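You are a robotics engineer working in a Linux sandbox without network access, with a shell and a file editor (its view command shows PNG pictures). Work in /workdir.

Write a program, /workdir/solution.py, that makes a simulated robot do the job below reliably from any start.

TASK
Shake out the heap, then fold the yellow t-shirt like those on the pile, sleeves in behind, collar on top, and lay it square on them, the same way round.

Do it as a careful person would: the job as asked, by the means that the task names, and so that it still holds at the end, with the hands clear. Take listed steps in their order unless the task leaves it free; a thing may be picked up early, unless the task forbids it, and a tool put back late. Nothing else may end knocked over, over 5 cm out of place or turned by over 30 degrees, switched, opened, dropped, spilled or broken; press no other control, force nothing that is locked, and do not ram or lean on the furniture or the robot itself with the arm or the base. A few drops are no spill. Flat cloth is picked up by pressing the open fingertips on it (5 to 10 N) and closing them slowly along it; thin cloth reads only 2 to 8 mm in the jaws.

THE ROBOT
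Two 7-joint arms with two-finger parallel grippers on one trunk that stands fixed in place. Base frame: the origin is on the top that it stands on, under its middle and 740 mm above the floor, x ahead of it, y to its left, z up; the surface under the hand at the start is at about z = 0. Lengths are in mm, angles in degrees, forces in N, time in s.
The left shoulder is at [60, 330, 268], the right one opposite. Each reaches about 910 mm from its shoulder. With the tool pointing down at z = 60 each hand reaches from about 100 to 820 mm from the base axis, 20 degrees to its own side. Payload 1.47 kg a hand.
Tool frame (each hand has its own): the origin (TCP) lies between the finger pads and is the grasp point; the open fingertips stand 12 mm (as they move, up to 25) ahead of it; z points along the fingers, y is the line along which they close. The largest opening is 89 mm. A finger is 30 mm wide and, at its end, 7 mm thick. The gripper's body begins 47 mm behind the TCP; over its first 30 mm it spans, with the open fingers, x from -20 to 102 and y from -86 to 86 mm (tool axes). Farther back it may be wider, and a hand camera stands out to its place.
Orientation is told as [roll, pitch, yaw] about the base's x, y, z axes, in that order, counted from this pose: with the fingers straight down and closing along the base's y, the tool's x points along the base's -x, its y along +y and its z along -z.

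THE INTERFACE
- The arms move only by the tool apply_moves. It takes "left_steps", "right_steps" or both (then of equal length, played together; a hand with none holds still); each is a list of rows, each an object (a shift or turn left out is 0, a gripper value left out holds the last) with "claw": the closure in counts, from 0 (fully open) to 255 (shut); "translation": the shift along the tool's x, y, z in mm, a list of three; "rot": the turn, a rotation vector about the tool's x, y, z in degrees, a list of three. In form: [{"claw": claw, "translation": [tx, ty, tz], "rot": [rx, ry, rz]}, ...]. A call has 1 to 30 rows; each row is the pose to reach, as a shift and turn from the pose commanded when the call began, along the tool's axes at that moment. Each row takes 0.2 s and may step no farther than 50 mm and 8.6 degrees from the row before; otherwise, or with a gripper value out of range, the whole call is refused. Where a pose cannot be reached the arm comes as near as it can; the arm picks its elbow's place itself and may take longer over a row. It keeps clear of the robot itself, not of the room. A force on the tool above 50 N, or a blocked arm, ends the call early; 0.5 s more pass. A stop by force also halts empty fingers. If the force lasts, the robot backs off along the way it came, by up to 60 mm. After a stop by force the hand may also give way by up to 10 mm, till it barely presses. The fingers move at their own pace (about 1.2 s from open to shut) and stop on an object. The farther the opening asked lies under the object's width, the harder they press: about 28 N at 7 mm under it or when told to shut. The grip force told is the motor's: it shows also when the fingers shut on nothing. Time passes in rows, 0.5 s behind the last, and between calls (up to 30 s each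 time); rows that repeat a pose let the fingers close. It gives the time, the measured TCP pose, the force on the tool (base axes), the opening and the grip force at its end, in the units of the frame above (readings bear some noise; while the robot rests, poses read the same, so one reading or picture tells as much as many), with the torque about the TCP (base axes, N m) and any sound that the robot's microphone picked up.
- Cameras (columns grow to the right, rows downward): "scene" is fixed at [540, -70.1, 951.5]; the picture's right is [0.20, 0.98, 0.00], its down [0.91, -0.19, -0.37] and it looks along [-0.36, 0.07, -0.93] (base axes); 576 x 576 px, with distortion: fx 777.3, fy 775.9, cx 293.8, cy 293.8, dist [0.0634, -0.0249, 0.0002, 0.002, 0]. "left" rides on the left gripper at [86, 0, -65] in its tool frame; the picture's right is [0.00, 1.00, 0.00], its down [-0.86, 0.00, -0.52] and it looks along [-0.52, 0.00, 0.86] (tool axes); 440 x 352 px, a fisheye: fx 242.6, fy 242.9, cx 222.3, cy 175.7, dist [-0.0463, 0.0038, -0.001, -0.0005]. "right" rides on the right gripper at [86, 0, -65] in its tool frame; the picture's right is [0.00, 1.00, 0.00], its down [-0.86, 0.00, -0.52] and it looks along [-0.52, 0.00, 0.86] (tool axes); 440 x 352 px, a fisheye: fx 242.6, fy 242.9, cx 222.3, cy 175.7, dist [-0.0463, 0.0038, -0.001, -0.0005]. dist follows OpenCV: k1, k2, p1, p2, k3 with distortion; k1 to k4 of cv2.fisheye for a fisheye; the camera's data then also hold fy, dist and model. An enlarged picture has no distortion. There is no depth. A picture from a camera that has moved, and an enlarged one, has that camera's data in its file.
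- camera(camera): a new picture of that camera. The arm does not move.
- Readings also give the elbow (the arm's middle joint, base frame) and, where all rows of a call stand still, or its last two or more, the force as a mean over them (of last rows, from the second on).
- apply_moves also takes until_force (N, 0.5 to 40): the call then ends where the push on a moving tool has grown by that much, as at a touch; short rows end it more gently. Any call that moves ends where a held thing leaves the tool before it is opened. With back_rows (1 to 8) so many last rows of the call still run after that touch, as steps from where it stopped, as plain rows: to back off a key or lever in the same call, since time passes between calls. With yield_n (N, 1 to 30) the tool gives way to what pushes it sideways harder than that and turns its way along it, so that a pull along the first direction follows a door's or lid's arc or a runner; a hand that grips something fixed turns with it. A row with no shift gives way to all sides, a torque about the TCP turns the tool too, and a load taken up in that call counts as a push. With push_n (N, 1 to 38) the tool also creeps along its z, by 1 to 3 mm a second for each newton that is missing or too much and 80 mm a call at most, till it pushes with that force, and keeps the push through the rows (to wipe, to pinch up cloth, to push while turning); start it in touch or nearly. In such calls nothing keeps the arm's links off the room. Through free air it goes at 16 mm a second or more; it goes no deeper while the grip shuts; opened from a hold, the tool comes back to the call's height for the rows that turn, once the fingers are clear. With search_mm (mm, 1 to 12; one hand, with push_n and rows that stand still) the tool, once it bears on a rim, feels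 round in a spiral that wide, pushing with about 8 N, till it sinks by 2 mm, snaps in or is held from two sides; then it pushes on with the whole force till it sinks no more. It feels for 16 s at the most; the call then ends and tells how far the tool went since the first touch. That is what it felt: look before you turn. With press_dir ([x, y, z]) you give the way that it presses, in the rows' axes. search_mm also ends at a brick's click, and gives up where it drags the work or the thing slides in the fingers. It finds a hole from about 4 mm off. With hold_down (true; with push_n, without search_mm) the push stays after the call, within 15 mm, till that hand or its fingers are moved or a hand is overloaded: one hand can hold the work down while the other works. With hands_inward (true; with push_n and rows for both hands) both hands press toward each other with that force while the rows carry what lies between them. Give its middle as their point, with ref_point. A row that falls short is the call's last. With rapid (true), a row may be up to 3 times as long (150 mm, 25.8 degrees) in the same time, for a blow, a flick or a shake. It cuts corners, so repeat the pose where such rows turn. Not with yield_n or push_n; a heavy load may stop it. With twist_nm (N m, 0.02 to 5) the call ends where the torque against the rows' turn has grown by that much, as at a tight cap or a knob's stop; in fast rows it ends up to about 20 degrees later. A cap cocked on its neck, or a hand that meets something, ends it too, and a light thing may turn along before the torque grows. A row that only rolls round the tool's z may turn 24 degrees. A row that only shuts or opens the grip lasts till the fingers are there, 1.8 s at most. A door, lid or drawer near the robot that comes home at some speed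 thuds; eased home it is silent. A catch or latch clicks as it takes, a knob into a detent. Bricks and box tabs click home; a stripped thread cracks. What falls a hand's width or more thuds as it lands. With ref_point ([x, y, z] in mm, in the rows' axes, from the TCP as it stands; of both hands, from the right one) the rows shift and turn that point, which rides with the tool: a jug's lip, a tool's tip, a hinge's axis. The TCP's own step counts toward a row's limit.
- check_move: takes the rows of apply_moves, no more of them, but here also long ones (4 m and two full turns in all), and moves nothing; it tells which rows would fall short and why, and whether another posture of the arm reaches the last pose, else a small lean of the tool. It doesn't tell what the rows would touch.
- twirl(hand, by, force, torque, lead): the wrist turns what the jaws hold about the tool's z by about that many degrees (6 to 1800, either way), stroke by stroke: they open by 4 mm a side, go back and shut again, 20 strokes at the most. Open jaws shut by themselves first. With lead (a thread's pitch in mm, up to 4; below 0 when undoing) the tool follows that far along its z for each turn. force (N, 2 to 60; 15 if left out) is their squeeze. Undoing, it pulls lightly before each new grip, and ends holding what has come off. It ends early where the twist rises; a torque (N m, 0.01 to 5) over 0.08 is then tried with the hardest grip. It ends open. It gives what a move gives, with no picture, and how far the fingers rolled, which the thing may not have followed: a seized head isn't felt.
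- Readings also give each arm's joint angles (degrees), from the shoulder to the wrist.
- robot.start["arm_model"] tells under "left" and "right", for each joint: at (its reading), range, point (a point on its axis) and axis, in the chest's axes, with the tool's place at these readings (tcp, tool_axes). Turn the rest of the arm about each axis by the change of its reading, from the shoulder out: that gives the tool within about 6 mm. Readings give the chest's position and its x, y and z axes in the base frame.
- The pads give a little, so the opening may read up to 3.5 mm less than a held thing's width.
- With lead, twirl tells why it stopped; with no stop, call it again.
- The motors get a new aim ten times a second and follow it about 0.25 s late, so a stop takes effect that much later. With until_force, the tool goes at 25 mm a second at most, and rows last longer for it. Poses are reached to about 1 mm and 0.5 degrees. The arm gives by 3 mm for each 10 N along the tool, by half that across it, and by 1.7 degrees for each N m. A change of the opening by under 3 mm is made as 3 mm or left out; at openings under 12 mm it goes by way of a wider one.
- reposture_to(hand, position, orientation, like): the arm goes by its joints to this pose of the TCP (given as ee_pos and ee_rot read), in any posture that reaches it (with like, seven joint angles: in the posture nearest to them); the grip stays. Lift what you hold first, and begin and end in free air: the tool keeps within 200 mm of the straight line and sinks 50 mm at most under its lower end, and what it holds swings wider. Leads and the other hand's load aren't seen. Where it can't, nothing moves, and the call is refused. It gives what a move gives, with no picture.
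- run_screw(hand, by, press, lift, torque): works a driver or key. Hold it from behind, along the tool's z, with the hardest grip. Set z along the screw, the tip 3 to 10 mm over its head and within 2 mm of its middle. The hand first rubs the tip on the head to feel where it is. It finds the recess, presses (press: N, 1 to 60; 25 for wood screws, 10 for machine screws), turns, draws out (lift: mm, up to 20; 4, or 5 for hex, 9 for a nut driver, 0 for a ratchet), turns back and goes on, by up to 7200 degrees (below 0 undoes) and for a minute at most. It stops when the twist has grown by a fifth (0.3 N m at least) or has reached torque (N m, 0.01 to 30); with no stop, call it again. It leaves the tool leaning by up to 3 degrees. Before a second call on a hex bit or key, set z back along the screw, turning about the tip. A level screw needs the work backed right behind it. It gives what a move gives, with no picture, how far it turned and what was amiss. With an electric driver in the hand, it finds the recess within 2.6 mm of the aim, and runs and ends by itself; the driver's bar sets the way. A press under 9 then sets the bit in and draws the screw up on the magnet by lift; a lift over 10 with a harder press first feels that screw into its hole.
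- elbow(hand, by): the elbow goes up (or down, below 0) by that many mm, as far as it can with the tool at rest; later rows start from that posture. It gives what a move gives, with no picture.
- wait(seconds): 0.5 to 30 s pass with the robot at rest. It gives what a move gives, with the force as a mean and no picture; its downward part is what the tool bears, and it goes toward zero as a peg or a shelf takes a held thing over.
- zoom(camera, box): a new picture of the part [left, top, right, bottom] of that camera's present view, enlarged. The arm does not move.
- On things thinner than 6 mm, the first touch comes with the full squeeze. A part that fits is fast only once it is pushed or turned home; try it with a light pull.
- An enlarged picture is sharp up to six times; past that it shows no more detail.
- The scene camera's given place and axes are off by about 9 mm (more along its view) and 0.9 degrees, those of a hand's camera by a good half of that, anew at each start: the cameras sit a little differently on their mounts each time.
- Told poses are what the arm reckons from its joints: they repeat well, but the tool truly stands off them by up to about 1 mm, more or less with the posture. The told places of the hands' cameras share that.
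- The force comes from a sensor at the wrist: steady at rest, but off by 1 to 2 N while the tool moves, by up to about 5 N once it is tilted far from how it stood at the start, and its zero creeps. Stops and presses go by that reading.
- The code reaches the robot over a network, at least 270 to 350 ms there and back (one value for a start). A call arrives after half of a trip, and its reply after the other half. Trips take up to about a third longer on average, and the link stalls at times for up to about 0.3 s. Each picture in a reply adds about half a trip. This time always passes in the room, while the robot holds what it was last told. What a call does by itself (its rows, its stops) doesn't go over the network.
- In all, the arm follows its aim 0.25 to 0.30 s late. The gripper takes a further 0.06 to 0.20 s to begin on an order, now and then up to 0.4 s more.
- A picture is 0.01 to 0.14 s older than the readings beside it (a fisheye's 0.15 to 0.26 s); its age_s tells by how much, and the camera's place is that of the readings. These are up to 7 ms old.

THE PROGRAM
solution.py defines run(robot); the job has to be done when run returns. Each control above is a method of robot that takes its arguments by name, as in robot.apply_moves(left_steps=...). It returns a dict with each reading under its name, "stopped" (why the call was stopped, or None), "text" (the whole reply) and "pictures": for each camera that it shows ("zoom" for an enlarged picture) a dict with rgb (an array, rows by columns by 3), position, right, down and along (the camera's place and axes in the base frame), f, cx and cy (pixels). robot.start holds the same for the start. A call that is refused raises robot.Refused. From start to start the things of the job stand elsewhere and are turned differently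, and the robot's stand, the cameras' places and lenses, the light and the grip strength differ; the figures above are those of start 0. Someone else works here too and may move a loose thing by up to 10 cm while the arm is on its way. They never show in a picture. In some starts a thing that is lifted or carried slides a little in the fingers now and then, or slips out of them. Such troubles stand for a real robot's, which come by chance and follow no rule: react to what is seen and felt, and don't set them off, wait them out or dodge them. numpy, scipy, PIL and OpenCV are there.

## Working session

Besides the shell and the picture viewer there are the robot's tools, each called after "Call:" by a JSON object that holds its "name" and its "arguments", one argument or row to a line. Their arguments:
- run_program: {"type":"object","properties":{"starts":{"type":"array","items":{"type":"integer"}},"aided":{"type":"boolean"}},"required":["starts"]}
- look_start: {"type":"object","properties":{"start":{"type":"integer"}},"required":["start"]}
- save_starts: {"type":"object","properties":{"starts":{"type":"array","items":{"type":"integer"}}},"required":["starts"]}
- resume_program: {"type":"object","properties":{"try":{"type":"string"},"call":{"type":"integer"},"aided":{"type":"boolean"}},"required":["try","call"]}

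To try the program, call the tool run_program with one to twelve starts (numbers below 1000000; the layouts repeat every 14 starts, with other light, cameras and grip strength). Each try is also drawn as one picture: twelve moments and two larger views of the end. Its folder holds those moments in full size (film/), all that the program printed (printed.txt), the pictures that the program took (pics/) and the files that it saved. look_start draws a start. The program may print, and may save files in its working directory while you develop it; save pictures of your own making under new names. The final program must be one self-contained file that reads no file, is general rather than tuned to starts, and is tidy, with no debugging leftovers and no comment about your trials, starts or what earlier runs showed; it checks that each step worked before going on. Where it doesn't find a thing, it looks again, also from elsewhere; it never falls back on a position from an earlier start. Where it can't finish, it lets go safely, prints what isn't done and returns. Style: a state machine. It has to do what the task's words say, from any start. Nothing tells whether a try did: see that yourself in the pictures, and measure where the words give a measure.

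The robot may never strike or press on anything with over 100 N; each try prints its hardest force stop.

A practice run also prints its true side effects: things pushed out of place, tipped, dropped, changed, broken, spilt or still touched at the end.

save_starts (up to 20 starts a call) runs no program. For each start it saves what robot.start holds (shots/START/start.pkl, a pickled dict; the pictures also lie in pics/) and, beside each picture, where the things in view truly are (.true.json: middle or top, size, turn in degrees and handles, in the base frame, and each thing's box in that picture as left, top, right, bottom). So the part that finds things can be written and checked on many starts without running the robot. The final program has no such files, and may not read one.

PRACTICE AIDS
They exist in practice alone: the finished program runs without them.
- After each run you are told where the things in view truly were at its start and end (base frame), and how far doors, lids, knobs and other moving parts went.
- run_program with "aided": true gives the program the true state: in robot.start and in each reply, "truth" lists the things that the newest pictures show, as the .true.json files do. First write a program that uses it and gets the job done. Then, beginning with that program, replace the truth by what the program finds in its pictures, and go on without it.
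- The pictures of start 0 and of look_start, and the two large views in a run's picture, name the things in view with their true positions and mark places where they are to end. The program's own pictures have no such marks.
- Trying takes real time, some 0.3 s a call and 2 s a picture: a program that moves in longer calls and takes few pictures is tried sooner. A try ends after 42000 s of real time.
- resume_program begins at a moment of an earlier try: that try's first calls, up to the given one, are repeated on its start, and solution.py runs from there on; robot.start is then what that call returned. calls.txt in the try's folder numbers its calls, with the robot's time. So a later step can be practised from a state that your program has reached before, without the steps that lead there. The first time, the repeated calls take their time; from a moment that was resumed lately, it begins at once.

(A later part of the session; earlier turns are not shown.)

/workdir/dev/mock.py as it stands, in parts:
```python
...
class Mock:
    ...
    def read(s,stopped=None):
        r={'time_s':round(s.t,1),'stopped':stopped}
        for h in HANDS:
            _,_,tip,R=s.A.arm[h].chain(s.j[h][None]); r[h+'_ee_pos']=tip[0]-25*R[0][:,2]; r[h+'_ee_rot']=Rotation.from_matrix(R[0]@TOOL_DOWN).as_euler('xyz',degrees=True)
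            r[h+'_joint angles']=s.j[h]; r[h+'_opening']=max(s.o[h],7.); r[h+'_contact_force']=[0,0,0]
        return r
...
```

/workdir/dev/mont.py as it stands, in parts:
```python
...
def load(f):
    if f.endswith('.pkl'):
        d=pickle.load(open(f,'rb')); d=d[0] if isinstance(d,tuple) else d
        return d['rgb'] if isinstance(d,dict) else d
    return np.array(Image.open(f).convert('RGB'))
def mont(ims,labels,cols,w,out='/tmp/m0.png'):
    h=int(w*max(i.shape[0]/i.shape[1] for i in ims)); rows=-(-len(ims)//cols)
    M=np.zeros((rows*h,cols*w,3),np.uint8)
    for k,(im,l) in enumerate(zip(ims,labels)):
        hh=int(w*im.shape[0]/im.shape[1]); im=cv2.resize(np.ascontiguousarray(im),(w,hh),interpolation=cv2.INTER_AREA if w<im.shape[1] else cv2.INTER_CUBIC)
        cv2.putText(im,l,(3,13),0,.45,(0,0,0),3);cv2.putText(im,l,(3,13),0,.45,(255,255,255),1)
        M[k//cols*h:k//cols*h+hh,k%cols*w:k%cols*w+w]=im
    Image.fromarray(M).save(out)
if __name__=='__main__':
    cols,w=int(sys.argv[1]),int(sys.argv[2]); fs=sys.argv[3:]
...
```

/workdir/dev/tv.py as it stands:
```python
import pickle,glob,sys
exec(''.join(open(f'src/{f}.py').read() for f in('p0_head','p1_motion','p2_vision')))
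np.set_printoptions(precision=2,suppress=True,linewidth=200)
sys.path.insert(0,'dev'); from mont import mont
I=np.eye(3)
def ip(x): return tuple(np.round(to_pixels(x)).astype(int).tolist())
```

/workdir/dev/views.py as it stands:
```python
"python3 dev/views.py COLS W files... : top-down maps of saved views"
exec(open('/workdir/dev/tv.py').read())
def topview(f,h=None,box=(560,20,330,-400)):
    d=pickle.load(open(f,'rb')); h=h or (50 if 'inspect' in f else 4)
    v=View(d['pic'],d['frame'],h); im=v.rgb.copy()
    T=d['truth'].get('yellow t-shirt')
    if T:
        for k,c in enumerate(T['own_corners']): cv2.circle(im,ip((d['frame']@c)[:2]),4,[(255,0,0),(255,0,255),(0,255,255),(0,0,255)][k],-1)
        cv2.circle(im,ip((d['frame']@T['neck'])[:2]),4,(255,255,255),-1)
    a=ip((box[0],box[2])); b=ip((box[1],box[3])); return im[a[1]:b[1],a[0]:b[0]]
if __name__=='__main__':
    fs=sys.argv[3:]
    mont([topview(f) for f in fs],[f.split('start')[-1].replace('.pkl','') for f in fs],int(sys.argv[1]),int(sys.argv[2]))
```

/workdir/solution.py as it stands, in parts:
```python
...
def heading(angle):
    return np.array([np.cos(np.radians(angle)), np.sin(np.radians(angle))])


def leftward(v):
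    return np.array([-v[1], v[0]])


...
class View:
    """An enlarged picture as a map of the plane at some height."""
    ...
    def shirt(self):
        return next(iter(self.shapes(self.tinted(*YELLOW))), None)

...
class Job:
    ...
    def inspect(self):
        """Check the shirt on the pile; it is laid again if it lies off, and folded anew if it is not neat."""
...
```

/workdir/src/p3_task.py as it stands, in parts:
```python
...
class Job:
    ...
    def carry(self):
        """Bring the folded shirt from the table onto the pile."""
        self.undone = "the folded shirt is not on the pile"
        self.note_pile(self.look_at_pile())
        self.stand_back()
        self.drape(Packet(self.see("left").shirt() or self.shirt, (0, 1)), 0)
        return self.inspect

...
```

View /tmp/m1.png

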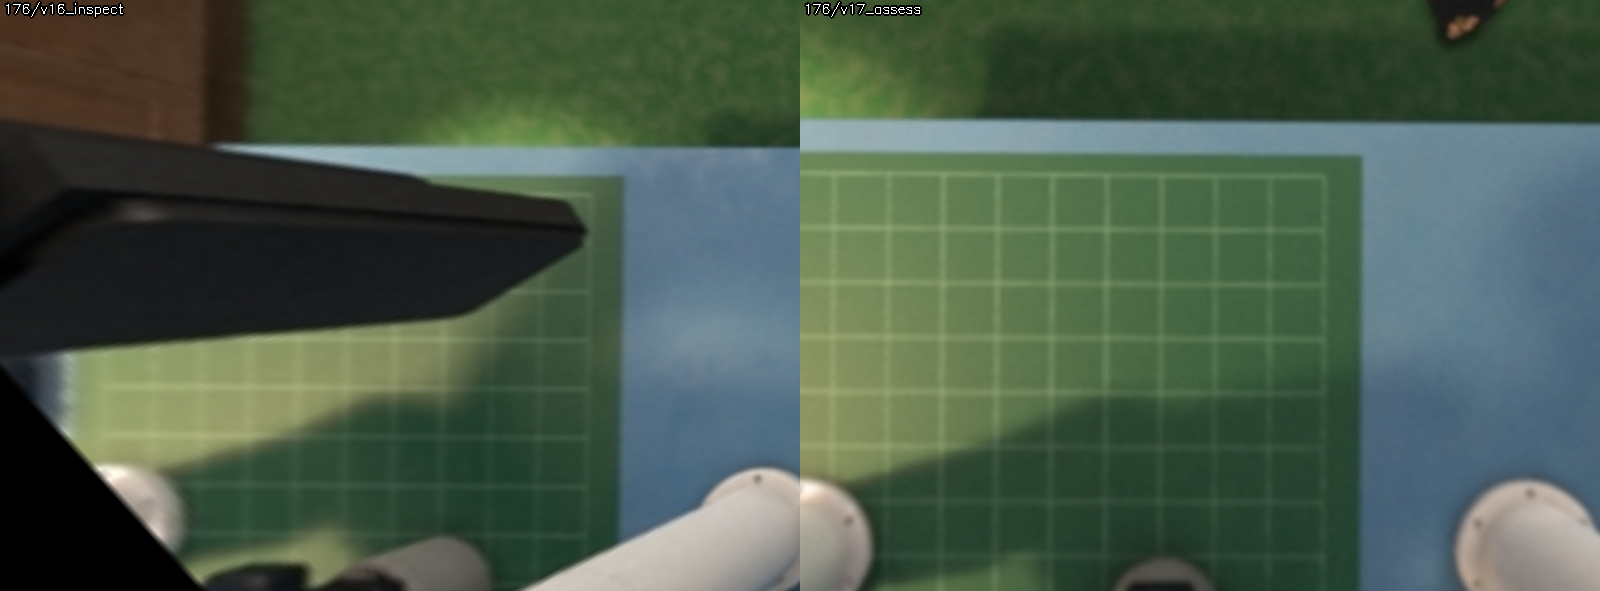

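```bash
cd /workdir && python3 - <<'E'
import pickle,glob,numpy as np
exec(open('solution.py').read())
def sz(T):
    C=np.array(T['corners'])[:,:2]; return sorted([round(np.linalg.norm(C[0]-C[1])),round(np.linalg.norm(C[1]-C[2]))])
for r in ['171','172','174','177','180','176','175','179','189']:
  for f in sorted(glob.glob(f'runs/028_start{r}/v*.pkl'))[-8:]:
    d=pickle.load(open(f,'rb')); T=d['truth'].get('yellow t-shirt'); P=d['truth'].get('folded red t-shirt')
    if T and (d['mem']['stage']>=4 or 'insp' in f):
        s=View(d['pic'],d['frame'],52 if 'insp' in f else 4).shirt()
        print(f[9:], d['mem']['stage'], sz(T), T['top_z'], T['lies_open'], 'seen', s and np.sort(s.size).round())
print(T); print(P)
E
```

```text
start171/v09_assess.pkl 4 [191, 459] 36.0 0.53 seen [212. 488.]
start171/v10_assess.pkl 5 [202, 232] 49.0 0.28 seen [225. 252.]
start171/v11_carry.pkl 5 [202, 232] 49.0 0.28 seen [140. 282.]
start171/v12_carry.pkl 5 [202, 232] 49.0 0.28 seen [225. 252.]
start171/v13_inspect.pkl 0 [176, 232] 78.0 0.28 seen [225. 254.]
start172/v12_assess.pkl 4 [203, 464] 44.0 0.54 seen [214. 495.]
start172/v13_assess.pkl 5 [185, 239] 40.0 0.27 seen [216. 249.]
start172/v14_carry.pkl 5 [185, 239] 40.0 0.27 seen [158. 272.]
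start172/v15_carry.pkl 5 [185, 239] 40.0 0.27 seen [216. 250.]
start172/v16_inspect.pkl 0 [197, 222] 78.0 0.28 seen [215. 238.]
start172/v17_inspect.pkl 0 [204, 223] 74.0 0.28 seen [226. 240.]
start174/v09_assess.pkl 4 [195, 462] 35.0 0.54 seen [216. 488.]
start174/v10_assess.pkl 5 [194, 228] 46.0 0.28 seen [221. 254.]
start174/v11_carry.pkl 5 [194, 228] 46.0 0.28 seen [225. 278.]
start174/v12_carry.pkl 5 [194, 228] 46.0 0.28 seen [221. 253.]
start174/v13_inspect.pkl 0 [174, 224] 80.0 0.26 seen [201. 242.]
start177/v11_assess.pkl 4 [190, 463] 45.0 0.55 seen [222. 487.]
start177/v12_assess.pkl 5 [192, 223] 44.0 0.28 seen [230. 245.]
start177/v13_carry.pkl 5 [192, 223] 44.0 0.28 seen [227. 272.]
start177/v14_carry.pkl 5 [192, 223] 44.0 0.28 seen [229. 245.]
start177/v15_inspect.pkl 0 [183, 219] 82.0 0.28 seen [218. 249.]
start180/v11_assess.pkl 4 [205, 461] 38.0 0.55 seen [217. 488.]
start180/v12_assess.pkl 5 [189, 223] 39.0 0.28 seen [220. 246.]
start180/v13_carry.pkl 5 [189, 223] 39.0 0.28 seen [209. 229.]
start180/v14_carry.pkl 5 [189, 223] 39.0 0.28 seen [220. 246.]
start180/v15_inspect.pkl 0 [205, 225] 81.0 0.29 seen [231. 245.]
start176/v12_assess.pkl 4 [170, 468] 39.0 0.5 seen [209. 491.]
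start176/v13_assess.pkl 5 [173, 217] 41.0 0.26 seen [213. 253.]
start176/v14_carry.pkl 5 [173, 217] 41.0 0.26 seen [202. 294.]
start176/v15_carry.pkl 5 [173, 217] 41.0 0.26 seen [212. 253.]
start176/v16_inspect.pkl 0 [205, 213] 84.0 0.27 seen [219. 382.]
start175/v13_assess.pkl 4 [193, 466] 38.0 0.54 seen [221. 492.]
start175/v14_assess.pkl 5 [189, 231] 41.0 0.27 seen [222. 258.]
start175/v15_carry.pkl 5 [189, 231] 41.0 0.27 seen [184. 265.]
start175/v16_carry.pkl 5 [189, 231] 41.0 0.27 seen [221. 258.]
start175/v17_inspect.pkl 0 [170, 241] 89.0 0.29 seen [222. 257.]
start175/v18_inspect.pkl 0 [194, 226] 88.0 0.29 seen [221. 254.]
start179/v13_assess.pkl 4 [185, 466] 36.0 0.53 seen [203. 488.]
start179/v14_assess.pkl 5 [189, 206] 52.0 0.27 seen [219. 246.]
start179/v15_carry.pkl 5 [189, 206] 52.0 0.27 seen [114. 261.]
start179/v16_carry.pkl 5 [189, 206] 52.0 0.27 seen [218. 243.]
start179/v17_inspect.pkl 0 [198, 244] 82.0 0.28 seen [214. 259.]
start189/v11_assess.pkl 4 [201, 468] 43.0 0.55 seen [225. 492.]
start189/v12_assess.pkl 5 [181, 218] 52.0 0.28 seen [230. 255.]
start189/v13_carry.pkl 5 [181, 218] 52.0 0.28 seen [177. 292.]
start189/v14_carry.pkl 5 [181, 218] 52.0 0.28 seen [229. 253.]
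start189/v15_inspect.pkl 0 [197, 202] 89.0 0.28 seen [239. 243.]
{'name': 'yellow t-shirt', 'centre': [195.0, -101.0, 9.0], 'corners': [[101.0, 176.0, 6.0], [92.0, -206.0, 34.0], [282.0, -309.0, 2.0], [397.0, -31.0, 2.0]], 'top_z': 51.0, 'own_corners': [[300.0, -281.0, 2.0], [392.0, -41.0, 2.0], [117.0, 166.0, 19.0], [268.0, -241.0, 7.0]], 'lies_open': 0.49, 'neck': [278.0, -54.0, 2.0]}
{'name': 'folded red t-shirt', 'centre': [172.0, -569.0, 31.0], 'size': [215.0, 244.0, 21.0], 'yaw': 98.0, 'tilt': 0, 'foot_top_z': [21.0, 41.0]}
```

```bash
cd /workdir && grep -h "cross\|drag end\|grips\|edge \|^==" runs/028_start196/log.txt | tail -42 | cut -c1-200; grep -h "drag end" runs/028_start17[5679]/log.txt | cut -c1-100; python3 dev/views.py 4 400 runs/028_start196/v{08,09,10,11,12,13,14}*.pkl runs/028_start182/v{15,16,17}*.pkl; grep -h "  edge" runs/028_start*/log.txt | cut -c1-90
```

```text
== take_edge
   grips {'l': ([266.0, -19.0], 77), 'r': ([182.0, -367.0], 257)} 
== shake_out
   drag end [([120.0, 59.0], 285), ([120.0, -310.0], 285)]
== assess
== take_edge
   grips {'l': ([311.0, 23.0], -3), 'r': ([296.0, -275.0], 177)} 
== shake_out
   drag end [([180.0, 36.0], 326), ([180.0, -290.0], 326)]
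== take_sleeve
== lay_and_fold_near_side
   drag end [([70.0, 37.0], 75), ([107.0, -371.0], 45)]
== assess
   cross w 261 277 len 482 hemskew 0.7 taper 2.2 rough 7/2/1 beyond 80 ang 0.2 near 76 collar 84 line 114 errs [-1, 4]
== turn_over
   grips {'l': ([339.0, 46.0], 0), 'r': ([326.0, -343.0], 270)} 
== lay_and_fold_near_side
   drag end [([100.0, 33.0], 82), ([70.0, -368.0], 51)]
== assess
   cross w 271 317 len 491 hemskew 1.4 taper 6.4 rough 3/2/1 beyond 5 ang -7.5 near 108 collar 135 line 114 errs [4, -1]
== turn_over
   grips {'l': ([397.0, 6.0], -7), 'r': ([343.0, -392.0], 83)} 
== let_go
== assess
   cross w 259 332 len 487 hemskew 4.8 taper 10.2 rough 2/4/2 beyond 2 ang -11.3 near 110 collar 137 line 114 errs [10, -6]
== turn_over
   grips {'l': ([400.0, -0.0], 169), 'r': ([331.0, -391.0], 259)} 
== let_go
== assess
   cross w 255 339 len 485 hemskew 6.4 taper 11.9 rough 2/8/2 beyond 3 ang -13.1 near 110 collar 137 line 114 errs [15, -12]
== turn_over
   grips {'l': ([398.0, -5.0], 167), 'r': ([322.0, -391.0], 257)} 
== lay_and_fold_near_side
   drag end [([70.0, 42.0], 58), ([83.0, -377.0], 45)]
== assess
   cross w 285 272 len 487 hemskew 0.4 taper 1.8 rough 6/1/1 beyond 56 ang 4.2 near 86 collar 84 line 114 errs [10, -14]
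== turn_over
   grips {'l': ([356.0, 40.0], 4), 'r': ([361.0, -347.0], 274)} 
== lay_and_fold_near_side
   drag end [([100.0, 36.0], 98), ([85.0, -370.0], 45)]
== assess
   cross w 299 304 len 487 hemskew 0.5 taper 0.7 rough 4/1/1 beyond 14 ang 0.1 near 96 collar 129 line 114 errs [12, -10]
   drag end [([134.0, 188.0], 45), ([134.0, -238.0], 45)]
   drag end [([120.0, 160.0], 231), ([120.0, -210.0], 231)]
   drag end [([180.0, 173.0], 275), ([180.0, -143.0], 275)]
   drag end [([91.0, 171.0], 45), ([143.0, -221.0], 45)]
   drag end [([116.0, 176.0], 45), ([110.0, -226.0], 59)]
   drag end [([112.0, 174.0], 45), ([102.0, -224.0], 45)]
   drag end [([113.0, 176.0], 45), ([105.0, -226.0], 45)]
   drag end [([150.0, 195.0], 80), ([150.0, -245.0], 80)]
   drag end [([120.0, 160.0], 235), ([120.0, -210.0], 235)]
   drag end [([180.0, 174.0], 279), ([180.0, -144.0], 279)]
   drag end [([88.0, 173.0], 45), ([141.0, -223.0], 45)]
   drag end [([113.0, 170.0], 45), ([101.0, -220.0], 45)]
   drag end [([113.0, 179.0], 45), ([110.0, -229.0], 64)]
   drag end [([113.0, 175.0], 45), ([110.0, -225.0], 66)]
   drag end [([184.0, 141.0], 45), ([184.0, -191.0], 45)]
   drag end [([180.0, 179.0], 221), ([180.0, -149.0], 221)]
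   drag end [([117.0, 166.0], 45), ([170.0, -216.0], 45)]
   drag end [([142.0, 175.0], 45), ([130.0, -225.0], 45)]
   drag end [([140.0, 175.0], 45), ([131.0, -225.0], 45)]
   drag end [([137.0, 174.0], 45), ([136.0, -224.0], 45)]
   drag end [([138.0, 174.0], 45), ([135.0, -224.0], 45)]
   drag end [([135.0, 141.0], 45), ([135.0, -191.0], 45)]
   drag end [([150.0, 195.0], 187), ([150.0, -245.0], 187)]
   drag end [([120.0, 83.0], 231), ([120.0, -133.0], 231)]
   drag end [([180.0, 165.0], 275), ([180.0, -135.0], 275)]
   drag end [([91.0, 179.0], 45), ([143.0, -229.0], 45)]
   drag end [([116.0, 173.0], 45), ([103.0, -223.0], 45)]
   drag end [([116.0, 174.0], 45), ([102.0, -224.0], 45)]
   drag end [([135.0, 123.0], 45), ([135.0, -173.0], 45)]
   edge 502 mid -25 pile [ 253.9 -487.4] 215 245 [-1.   0.1] {'left': array([-0.4, -0.1,  
   edge 505 mid 16 pile [ 282.8 -335.5] 216 248 [-1.  0.] {'left': array([ 0.1, -0.4,  0.4
   edge 504 mid 20 pile [ 287.5 -331.6] 213 242 [-1.  -0.1] {'left': array([-0.2,  0.2,  0
   edge 503 mid -25 pile [ 262.6 -434.7] 212 244 [-1.  0.] {'left': array([ 0.3, -0.6,  0.
   edge 454 mid -25 pile [ 167.3 -572.2] 215 247 [-1.  -0.1] {'left': array([-0.1,  0. ,  
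   edge 451 mid -25 pile [ 193.5 -586. ] 216 247 [-1.  0.] {'left': array([0.1, 0.4, 0.5, 
   edge 504 mid -25 pile [ 281.1 -435.3] 215 244 [-1. -0.] {'left': array([ 0.2, -0.2,  0.
   edge 455 mid -25 pile [ 214.4 -578.7] 216 245 [-1.  -0.1] {'left': array([ 0.2,  0.6, -
   edge 503 mid 18 pile [ 320.9 -340.6] 215 246 [-1.   0.1] {'left': array([-0. , -0.3,  0
   edge 404 mid -167 pile [ 148.  -528.8] 216 243 [-1.  -0.1] {'left': array([ 0. ,  0. , 
   edge 451 mid -25 pile [ 172.  -570.3] 216 245 [-1.  -0.1] {'left': array([0.1, 0.5, 0.4
   edge 406 mid -167 pile [ 147.6 -530.2] 219 249 [-1.  -0.1] {'left': array([-0.5,  0.1, 
```

View /tmp/m0.png

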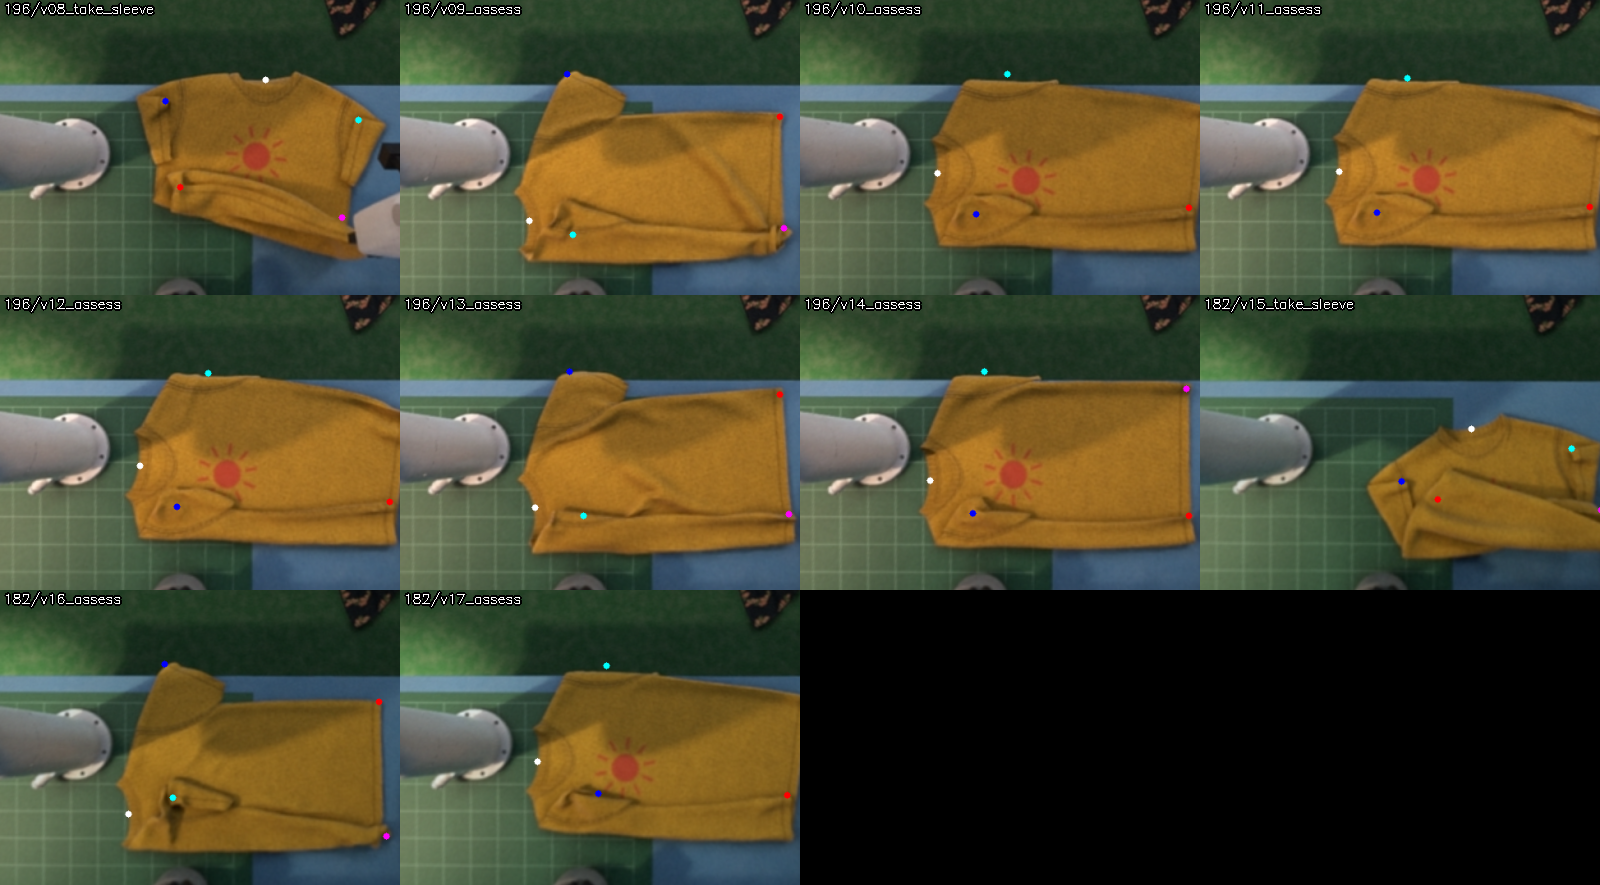

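```bash
cd /workdir && cat dev/snaps.py; cat dev/mont.py; python3 - <<'E'
import sys,glob,cv2; sys.path.insert(0,'dev'); from mont import mont
exec(open('dev/views.py').read().split("if __name__")[0])
ims=[];n=[]
for r in ['175','189','179','176']:
    fs=sorted(glob.glob(f'runs/028_start{r}/v*.pkl'))
    c=[f for f in fs if 'carry' in f]; i=fs.index(c[0])
    for f in (fs[i-2],c[1]):
        ims.append(cv2.resize(topview(f,box=(500,-60,280,-280)),(400,400))); n.append(f[14:])
    for f in sorted(glob.glob(f'runs/028_start{r}/snap*carry.jpg'))[-2:]:
        ims.append(cv2.resize(cv2.imread(f)[...,::-1],(400,400))); n.append(f[14:])
mont(ims,n,4,400)
E
```

```text
"python3 dev/snaps.py RUNDIR : snaps + inspect view + end views"
import sys,glob,cv2,pickle,numpy as np
rows=[]
for d in sys.argv[1:]:
    ims=[cv2.resize(cv2.imread(f),(480,480)) for f in sorted(glob.glob(d+'/snap*'))[-int(__import__('os').environ.get('K',6)):]]
    for f in sorted(glob.glob(d+'/v*inspect.pkl'))[-1:]:
        p=pickle.load(open(f,'rb')); print(d[-12:],{k:v for k,v in p['truth']['yellow t-shirt'].items() if k in('corners','top_z','neck','own_corners')},p['truth'].get('folded red t-shirt',{}).get('centre'))
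        ims.append(cv2.resize(p['pic']['rgb'][100:340,100:340,::-1],(480,480),interpolation=cv2.INTER_CUBIC))
    rows.append(np.hstack(ims))
w=max(r.shape[1] for r in rows); cv2.imwrite('/tmp/m1.png',np.vstack([np.pad(r,((0,0),(0,w-r.shape[1]),(0,0))) for r in rows]))
import sys,glob,pickle,numpy as np,cv2,os
from PIL import Image
def load(f):
    if f.endswith('.pkl'):
        d=pickle.load(open(f,'rb')); d=d[0] if isinstance(d,tuple) else d
        return d['rgb'] if isinstance(d,dict) else d
    return np.array(Image.open(f).convert('RGB'))
def mont(ims,labels,cols,w,out='/tmp/m0.png'):
    h=int(w*max(i.shape[0]/i.shape[1] for i in ims)); rows=-(-len(ims)//cols)
    M=np.zeros((rows*h,cols*w,3),np.uint8)
    for k,(im,l) in enumerate(zip(ims,labels)):
        hh=int(w*im.shape[0]/im.shape[1]); im=cv2.resize(np.ascontiguousarray(im),(w,hh),interpolation=cv2.INTER_AREA if w<im.shape[1] else cv2.INTER_CUBIC)
        cv2.putText(im,l,(3,13),0,.45,(0,0,0),3);cv2.putText(im,l,(3,13),0,.45,(255,255,255),1)
        M[k//cols*h:k//cols*h+hh,k%cols*w:k%cols*w+w]=im
    Image.fromarray(M).save(out)
if __name__=='__main__':
    cols,w=int(sys.argv[1]),int(sys.argv[2]); fs=sys.argv[3:]
    mont([load(f) for f in fs],[f.replace('runs/','').replace('start','s').replace('.pkl','').replace('.png','') for f in fs],cols,w)
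```

View /tmp/m0.png

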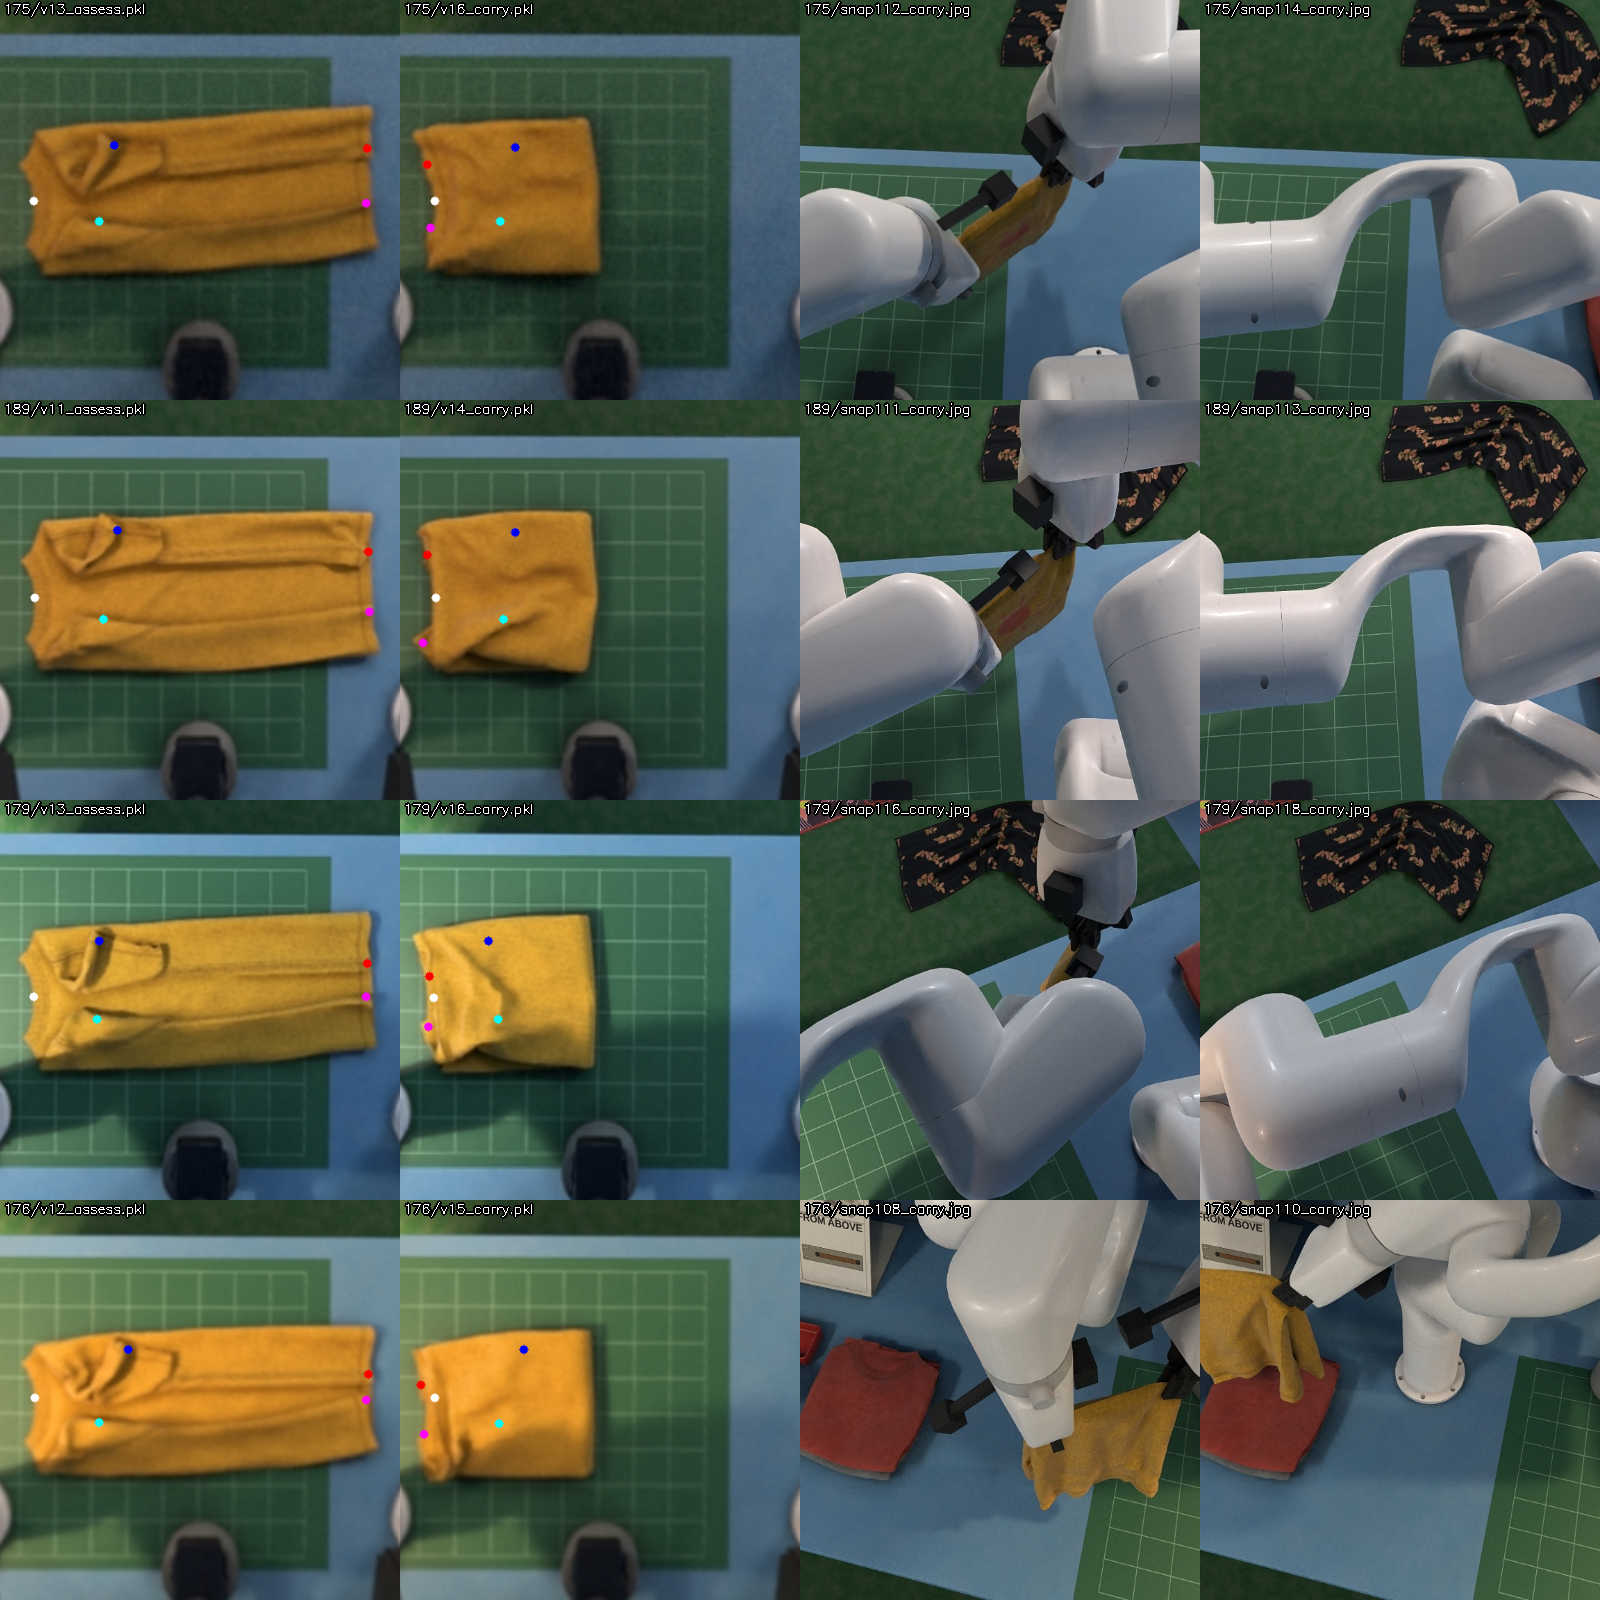

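```bash
cd /workdir && cat dev/mock.py dev/m2.sh dev/xr2.py dev/xf.py dev/ed.py; python3 - <<'E'
import pickle,glob,numpy as np
exec(open('solution.py').read())
for f in sorted(glob.glob(f'runs/02[48]_start*/v*inspect.pkl')):
    d=pickle.load(open(f,'rb')); T=d['truth'].get('yellow t-shirt'); P=d['truth'].get('folded red t-shirt')
    if not P: continue
    c=np.array(P['centre'][:2]); w=heading(P['yaw']); A=np.array([w,leftward(w)]); o=np.array(T['own_corners']); o[:,:2]=(o[:,:2]-c)@A.T
    print(f[5:], o.round().astype(int).tolist())
E
grep -A28 "== carry" runs/028_start179/log.txt | cut -c1-170
```

```text
"kinematic mock with scripted cloth outlines, to catch bugs and check reach"
import pickle,sys,os,time
src=open(os.environ.get('SRC','/workdir/solution.py')).read(); exec(src)
LAY={0:(45,403,(143,-528),185,(265,-276)),1:(0,503,(256,-484),177,(369,-226)),3:(0,503,(281,-333),179,(359,-59)),4:(0,503,(285,-330),186,(360,-55)),6:(0,503,(264,-434),176,(313,-166)),7:(0,453,(172,-569),188,(311,-318)),8:(0,453,(198,-584),179,(269,-308)),10:(0,503,(296,-334),179,(344,-24)),11:(0,453,(216,-575),184,(303,-295)),12:(0,503,(320,-339),172,(386,-54))}
HALF=np.array([(0,177),(290,177),(295,215),(360,260),(438,138),(462,78),(478,58),(458,25),(458,0)],float); SHIRT=np.vstack([HALF,HALF[::-1]*[1,-1]])
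HEAP=np.array([(118,-62),(80,30),(10,95),(-22,104),(-60,50),(-80,20),(-119,0),(-100,-30),(-50,-70),(30,-95),(70,-80)],float)
class Mock:
    mock=True
    class Refused(Exception): pass
    def __init__(s,S,flip=False):
        s.start=pickle.load(open(f'/workdir/shots/{S}/start.pkl','rb')); s.L=LAY[S]; s.A=Arms(s); s.j={h:s.A.joints(h) for h in HANDS}; s.t=0; s.o={h:88. for h in HANDS}; s.done=[]; s.flip=flip
        s.B=Arms(s); w=heading(s.L[3]); s.B.set_room(s.L[0],s.L[1],Shape(np.round(to_pixels([np.array(s.L[2])+a*w+b*leftward(w) for a,b in((114,101),(114,-101),(-114,-101),(-114,101))])).astype(np.int32)[:,None])); s.low=(99,'');s.lean={}
    def read(s,stopped=None):
        r={'time_s':round(s.t,1),'stopped':stopped}
        for h in HANDS:
            _,_,tip,R=s.A.arm[h].chain(s.j[h][None]); r[h+'_ee_pos']=tip[0]-25*R[0][:,2]; r[h+'_ee_rot']=Rotation.from_matrix(R[0]@TOOL_DOWN).as_euler('xyz',degrees=True)
            r[h+'_joint angles']=s.j[h]; r[h+'_opening']=max(s.o[h],7.); r[h+'_contact_force']=[0,0,0]
        return r
    def watch(s):
        b={h:s.B.arm[h].balls(s.j[h][None]) for h in HANDS}; st=s.spy.state
        g=[gaps(b['left'],BALL_RADII,b['right'],BALL_RADII)[0,0]]+[s.B.room_gap(b[h])[0] for h in HANDS]
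        ln=[np.degrees(np.arccos(-s.A.arm[h].chain(s.j[h][None])[3][0][2,2].clip(-1,1))) for h in HANDS]
        if min(g)<2: print('   LOW',st,np.round(g),why(s.B,Plan({h:np.r_[s.B.arm[h].chain(s.j[h][None])[2][0],0,0,0] for h in HANDS},s.j)))
        e=s.lean.setdefault(st,[99,99,99,0,0]); s.lean[st]=[min(a,int(x)) for a,x in zip(e,g)]+[max(a,int(x)) for a,x in zip(e[3:],ln)]
    def apply_moves(s,rapid=False,until_force=None,**k):
        base={h:s.A.arm[h].chain(s.j[h][None])[2:] for h in HANDS}; n=len(next(iter(k.values()))); assert n<=30; prev={h:(np.zeros(3),np.zeros(3)) for h in HANDS}
        for i in range(n):
            for key,rows in k.items():
                h=key[:-6]; row=rows[i]; R0=base[h][1][0]; t=np.array(row['translation']); rv=np.array(row['rot'])
                da=np.degrees((Rotation.from_rotvec(prev[h][1],degrees=True).inv()*Rotation.from_rotvec(rv,degrees=True)).magnitude())
                if np.linalg.norm(t-prev[h][0])>50*(3 if rapid else 1) or da>8.6*(3 if rapid else 1): raise s.Refused(f'row too long {np.linalg.norm(t-prev[h][0])} {da}')
                prev[h]=(t,rv); R=R0@Rotation.from_rotvec(rv,degrees=True).as_matrix(); tip=base[h][0][0]-25*R0[:,2]+R0@t+25*R[:,2]
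                for it in range(4):
                    P,ax,p,Rc=s.A.arm[h].chain(s.j[h][None]); e=np.r_[(tip-p[0])/300,Rotation.from_matrix(R@Rc[0].T).as_rotvec()]
                    J=np.c_[np.cross(ax[0],p[0]-P[0])/300,ax[0]].T; s.j[h]=s.j[h]+np.degrees(np.linalg.pinv(J,1e-3)@e)*(.5 if it==0 else 1)
                    lim=np.array(s.start['arm_model'][h]['range']); s.j[h]=np.clip(s.j[h],lim[:,0],lim[:,1])
                if 'claw' in row: s.o[h]=88.8*(1-row['claw']/255)
            s.t+=.2; s.watch()
            if until_force and abs(np.diff([(s.B.arm[h].chain(s.j[h][None])[2])[0,1] for h in HANDS]))>{'spread':450,'take_edge':328}.get(s.prev,380): s.t+=.85; return s.read('touch')
        s.t+=.85; return s.read()
    def reposture_to(s,hand,position,orientation,like):
        a=s.j[hand].copy()
        for f in np.linspace(0,1,10): s.j[hand]=a+f*(np.array(like)-a); s.watch()
        s.t+=3; return s.read()
    def zoom(s,camera,box):
        ang,E,pc,pw,hc=s.L; j=s.spy.job; st=s.spy.state; im=np.zeros((1400,1700,3),np.uint8); im[:]=(35,60,35)
        def poly(P,c): cv2.fillPoly(im,[np.round(np.c_[800-np.array(P)[:,1],900-np.array(P)[:,0]]).astype(np.int32)],c)
        rect=lambda a,b,c,d:[(a,c),(b,c),(b,d),(a,d)]
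        poly(rect(E-700,E,-900,800),(90,125,150)); poly(rect(E-480,E-30,pc[1]+415,pc[1]+990),(65,100,70))
        for k in range(9): poly(rect(E-455+50*k,E-453+50*k,pc[1]+440,pc[1]+965),(110,140,110)); poly(rect(E-455,E-55,pc[1]+440+50*k,pc[1]+442+50*k),(110,140,110))
        C=j.middle or 0; x0=(j.fold_line or 0)+float(os.environ.get('DX',-10)); Y=(170,125,35); last=[x for x in s.done if x not in('assess','survey','let_go')]
        if st!='assess' and st not in s.done[-1:]: pass
        prev=s.prev if st=='assess' else None
        if st=='spread': sg=1 if j.arms.jaws['left']==0 else -1; poly([(E-170,C+240*sg),(E-110,C-100*sg),(E-190,C-220*sg),(E-240,C-100*sg)],Y)
        elif st=='take_sleeve': poly(np.clip(SHIRT,[200,-999],999)+[E-462-49,C+np.clip(40-C,0,40)],Y)
        elif prev=='shake_out': poly((np.array([(0,177),(0,-177),(-260,-177),(-300,-230),(-330,-170),(-330,170),(-300,230),(-260,177)])@Rotation.from_euler('z',12,degrees=True).as_matrix()[:2,:2])+[E-85,C],Y)
        elif prev=='lay_and_fold_near_side':
            poly(np.clip(SHIRT[:,::-1],[-105,-999],999)+[x0+105,C-200],Y)
            if s.flip: poly(rect(x0+80,x0+125,C+80,C+125),(150,50,40)); s.flip=False
        elif prev=='fold_far_side': poly(np.clip(SHIRT[:,::-1],[-100,-999],[100,999])*np.c_[1+SHIRT[:,0]/5500,SHIRT[:,0]*0+1]+[x0+108,C-200],Y)
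        elif prev=='fold_in_half': poly(rect(x0,x0+210,C+30,C+275),Y)
        elif st in('assess','survey'): poly(HEAP+hc,Y)
        _,_,tip,R=s.B.arm[camera].chain(s.j[camera][None]); R=R[0]; pos=tip[0]+R@[86,0,-90]; ax=np.array([R@[0,1,0],R@[-.856,0,-.517],R@[-.517,0,.856]])
        K=np.array([[197.5,0,225],[0,197.5,291],[0,0,1]]); Hm=lambda z:K@ax@np.c_[[0,-1,0],[-1,0,0],np.array([900,800,z])-pos]
        out=cv2.warpPerspective(im,Hm(0),(440,440)); im[:]=0; w=heading(pw); poly([np.array(pc)+a*w+b*leftward(w) for a,b in rect(-114,114,-101,101)],(130,50,40)); poly([np.array(pc)+a*w+b*leftward(w) for a,b in rect(60,64,-40,40)],(80,30,25))
        top=cv2.warpPerspective(im,Hm(40),(440,440)); out=np.where(top[...,:1]>60,top,out); F=s.B.frame; s.t+=.5
        return {**s.read(),'pictures':{'zoom':dict(rgb=out,position=F.T@pos,right=F.T@ax[0],down=F.T@ax[1],along=F.T@ax[2],f=197.5,cx=225,cy=291)}}
    prev=None
if __name__=='__main__':
    os.makedirs('/tmp/mock',exist_ok=True); os.chdir('/tmp/mock')
    for kv in sys.argv[2:]: k,v=kv.split('='); globals()[k]=eval(v)
    for S in sys.argv[1].split(','):
        m=Mock(int(S.rstrip('f')),S.endswith('f')); t=time.time(); out=sys.stdout; sys.stdout=open(f'/tmp/mock/log{S}.txt','w')
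        Spy.__setattr__=lambda s,k,v:(setattr(m,'prev',s.__dict__.get('state')) if k=='state' else None,object.__setattr__(s,k,v))[0]
        MOST_STEPS=int(os.environ.get('N',20)); run(m); sys.stdout.close(); sys.stdout=out; L=open(f'/tmp/mock/log{S}.txt').read().split('\n')
        print(S,f'cpu {time.time()-t:.0f} sim {m.t:.0f}',' '.join(l[3:12] for l in L if (l.startswith('==') or 'short' in l) and 'assess' not in l),'|',L[-2][:150]); print('    ',{k[:8]:v for k,v in m.lean.items()})
#!/bin/bash
# dev/m2.sh A B [k=v ..]: like m.sh, with the clearances
cd /workdir; (python3 dev/mock.py $1 $3 $4 $5 >/tmp/ma & python3 dev/mock.py $2 $3 $4 $5 >/tmp/mb; wait); cat /tmp/ma /tmp/mb | sed "s/'//g" | cut -c1-420
for i in $(echo $1,$2 | tr , ' '); do echo L$i; grep -E '\?\?|!!|Error|^[a-z_]+:' /tmp/mock/log$i.txt | cut -c1-150 | awk '!s[$0]++' | head -${H:-6}; done
RESUME='/workdir/runs/020_start143/v14_carry.pkl'; TIME_LIMIT=0; STAGE_FREE=4; MOST_DRAPES=1; SNAP=('carry',)
def _carry(self):
    self.drape(Packet(self.see("left").shirt(), (0, 1)), 0); return self.inspect
Job.carry=_carry; _wrap('carry')
RESUME='/workdir/runs/024_start162/v09_assess.pkl'; TIME_LIMIT=0; STAGE_FREE=9
def first(self):
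    self.shirt=self.see("left").shirt(); self.lay=Crosswise(self.shirt,self.width); return self.fold_far_side
_run=Job.run
def _r(self): self.survey=lambda:first(self); _run(self)
Job.run=_r
def sub(p,pairs):
    p='/workdir/src/'+p if p[0]=='p' else p
    s=open(p).read()
    for a,b in pairs:
        if isinstance(a,tuple):
            i=s.index(a[0]); assert s.count(a[0])==1,(s.count(a[0]),a[0]); j=s.index(a[1],i) if a[1] else len(s); s=s[:i]+b+s[j:]
        else:
            assert s.count(a)==1,(s.count(a),a)
            s=s.replace(a,b)
    open(p,'w').write(s)
024_start155/v18_inspect.pkl [[-71, 111, 47], [83, 103, 51], [51, 52, 70], [-62, -9, 50]]
024_start155/v19_inspect.pkl [[-29, 84, 46], [54, 91, 52], [58, 55, 77], [-58, 13, 50]]
024_start156/v14_inspect.pkl [[-83, 105, 50], [50, 79, 49], [44, 50, 77], [-55, -19, 51]]
024_start157/v13_inspect.pkl [[-69, 99, 49], [68, 100, 48], [44, 34, 72], [-68, -17, 50]]
024_start161/v13_inspect.pkl [[-117, 67, 2], [78, 91, 50], [47, 72, 61], [-151, 11, 46]]
028_start171/v13_inspect.pkl [[-64, 100, 48], [73, 95, 46], [49, 39, 67], [-73, -10, 50]]
028_start172/v16_inspect.pkl [[-46, 94, 49], [52, 106, 46], [39, 23, 69], [-70, 12, 50]]
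028_start172/v17_inspect.pkl [[-37, 110, 49], [61, 125, 46], [41, 37, 67], [-70, 33, 50]]
028_start174/v13_inspect.pkl [[-58, 97, 47], [48, 88, 52], [23, 18, 72], [-76, -13, 51]]
028_start175/v17_inspect.pkl [[-127, 56, 6], [48, 58, 44], [21, 30, 77], [-100, 1, 51]]
028_start175/v18_inspect.pkl [[-128, 40, 15], [37, 70, 45], [38, 36, 72], [-86, 4, 51]]
028_start176/v16_inspect.pkl [[-104, 103, 51], [59, 93, 43], [21, 35, 68], [-98, -12, 54]]
028_start177/v15_inspect.pkl [[-80, 76, 46], [63, 99, 43], [32, 31, 71], [-73, -27, 50]]
028_start179/v17_inspect.pkl [[-123, 93, 54], [21, 95, 53], [32, 28, 76], [-96, 51, 59]]
028_start180/v15_inspect.pkl [[-83, 102, 48], [77, 94, 49], [39, 31, 67], [-70, 29, 51]]
028_start189/v15_inspect.pkl [[-122, 61, 2], [90, 40, 43], [54, 44, 82], [-119, 8, 46]]
== carry
   #109 t=354.9 [2651] apply l [421, 350, 356] F[0, 0, 0] o88.7 r [257, -577, 367] F[0, 1, 0] o88.7  
      plan worst 30 now 81 elbow err 4 1 lean [  0.   0. 180.] [  8.   0. 122.]
   #110 pic v15_carry ([[251, 242, 5], [180, 242, 5], [192, 145, 5], [301, 160, 18]], [221.0, 236.0, 2.0], 0.27, 52.0)
   #111 t=359.4 [2654] apply l [238, -12, 467] F[0, 1, 0] o88.7 r [429, -392, 357] F[0, 0, -1] o88.7  
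      plan worst 30 now 94 elbow err 3 1 lean [ 15.   0. 180.] [  0.   0. 180.]
   #112 pic v16_carry ([[251, 242, 5], [180, 242, 5], [192, 145, 5], [301, 160, 18]], [221.0, 236.0, 2.0], 0.27, 52.0)
   grips {'l': ([159.0, 47.0], 183), 'r': ([307.0, 54.0], 183)} 
   #113 t=367.4 [2725] apply l [154, 46, 34] F[0, -1, 11] o7.5 r [318, 57, 34] F[0, -2, 10] o8.2  
      own [[247, 239, 6], [176, 236, 5], [190, 141, 5], [301, 161, 18]] [216.0, 232.0, 2.0]
      plan worst 11 now 29 elbow err 7 5 lean [ 12.   1. 183.] [-16.  -1. 183.]
   #115 t=374.5 [2881] apply l [216, -136, 308] F[1, 1, -1] o7.1 r [315, -260, 308] F[0, 1, -1] o6.8  
      own [[316, -250, 68], [258, -154, 79], [231, -178, 160], [316, -259, 131]] [249.0, -194.0, 63.0]
   #117 t=380.8 [3031] apply l [172, -485, 305] F[-1, -3, -2] o6.8 r [189, -652, 308] F[0, 4, 0] o6.5  
      own [[214, -676, 70], [176, -553, 96], [150, -541, 170], [197, -674, 130]] [137.0, -562.0, 70.0]
      plan worst 17 now 37 elbow err 18 2 lean [  6. -45.  95.] [ 0.  0. 95.]
   short 20
   #119 t=387.1 [3117] apply l [327, -468, 174] F[-2, 0, -1] o40.8 r [343, -634, 178] F[0, 0, -1] o40.5  
      plan worst 8 now 61 elbow err 31 3 lean [ -1. -47.  95.] [-8. -8. 95.]
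== inspect
   #120 t=393.2 [3121] apply l [422, 348, 356] F[0, 0, 0] o40.8 r [255, -577, 367] F[0, 1, -1] o88.4  
      plan worst 30 now 55 elbow err 4 2 lean [  0.   0. 180.] [  8.   0. 122.]
   #121 pic v17_inspect ([[132, -704, 54], [120, -561, 53], [186, -545, 76], [172, -674, 59]], [96.0, -578.0, 42.0], 0.28, 82.0)
   insp size 259 214 rough 38 fill 0.83 print 1840 edges fold 4 collar 2 sides 4 15 ang -5.4 red 3 spread
== spread
   #122 t=397.2 [3124] apply l [422, 348, 356] F[0, 0, 0] o40.8 r [432, -787, 358] F[0, 0, -1] o88.4  
      plan worst 30 now 105 elbow err 0 3 lean [  0.   0. 180.] [  0.  -8. 180.]
   ?? best between -69 (12,2) leg 0 L[305, -473, 154, 49, -18, -20] R[425, -793, 330, 0, -8, 180]
   ?? best between -70 (12,2) leg 0 L[305, -473, 154, 49, -18, 160] R[425, -793, 330, 0, -8, 180]
```

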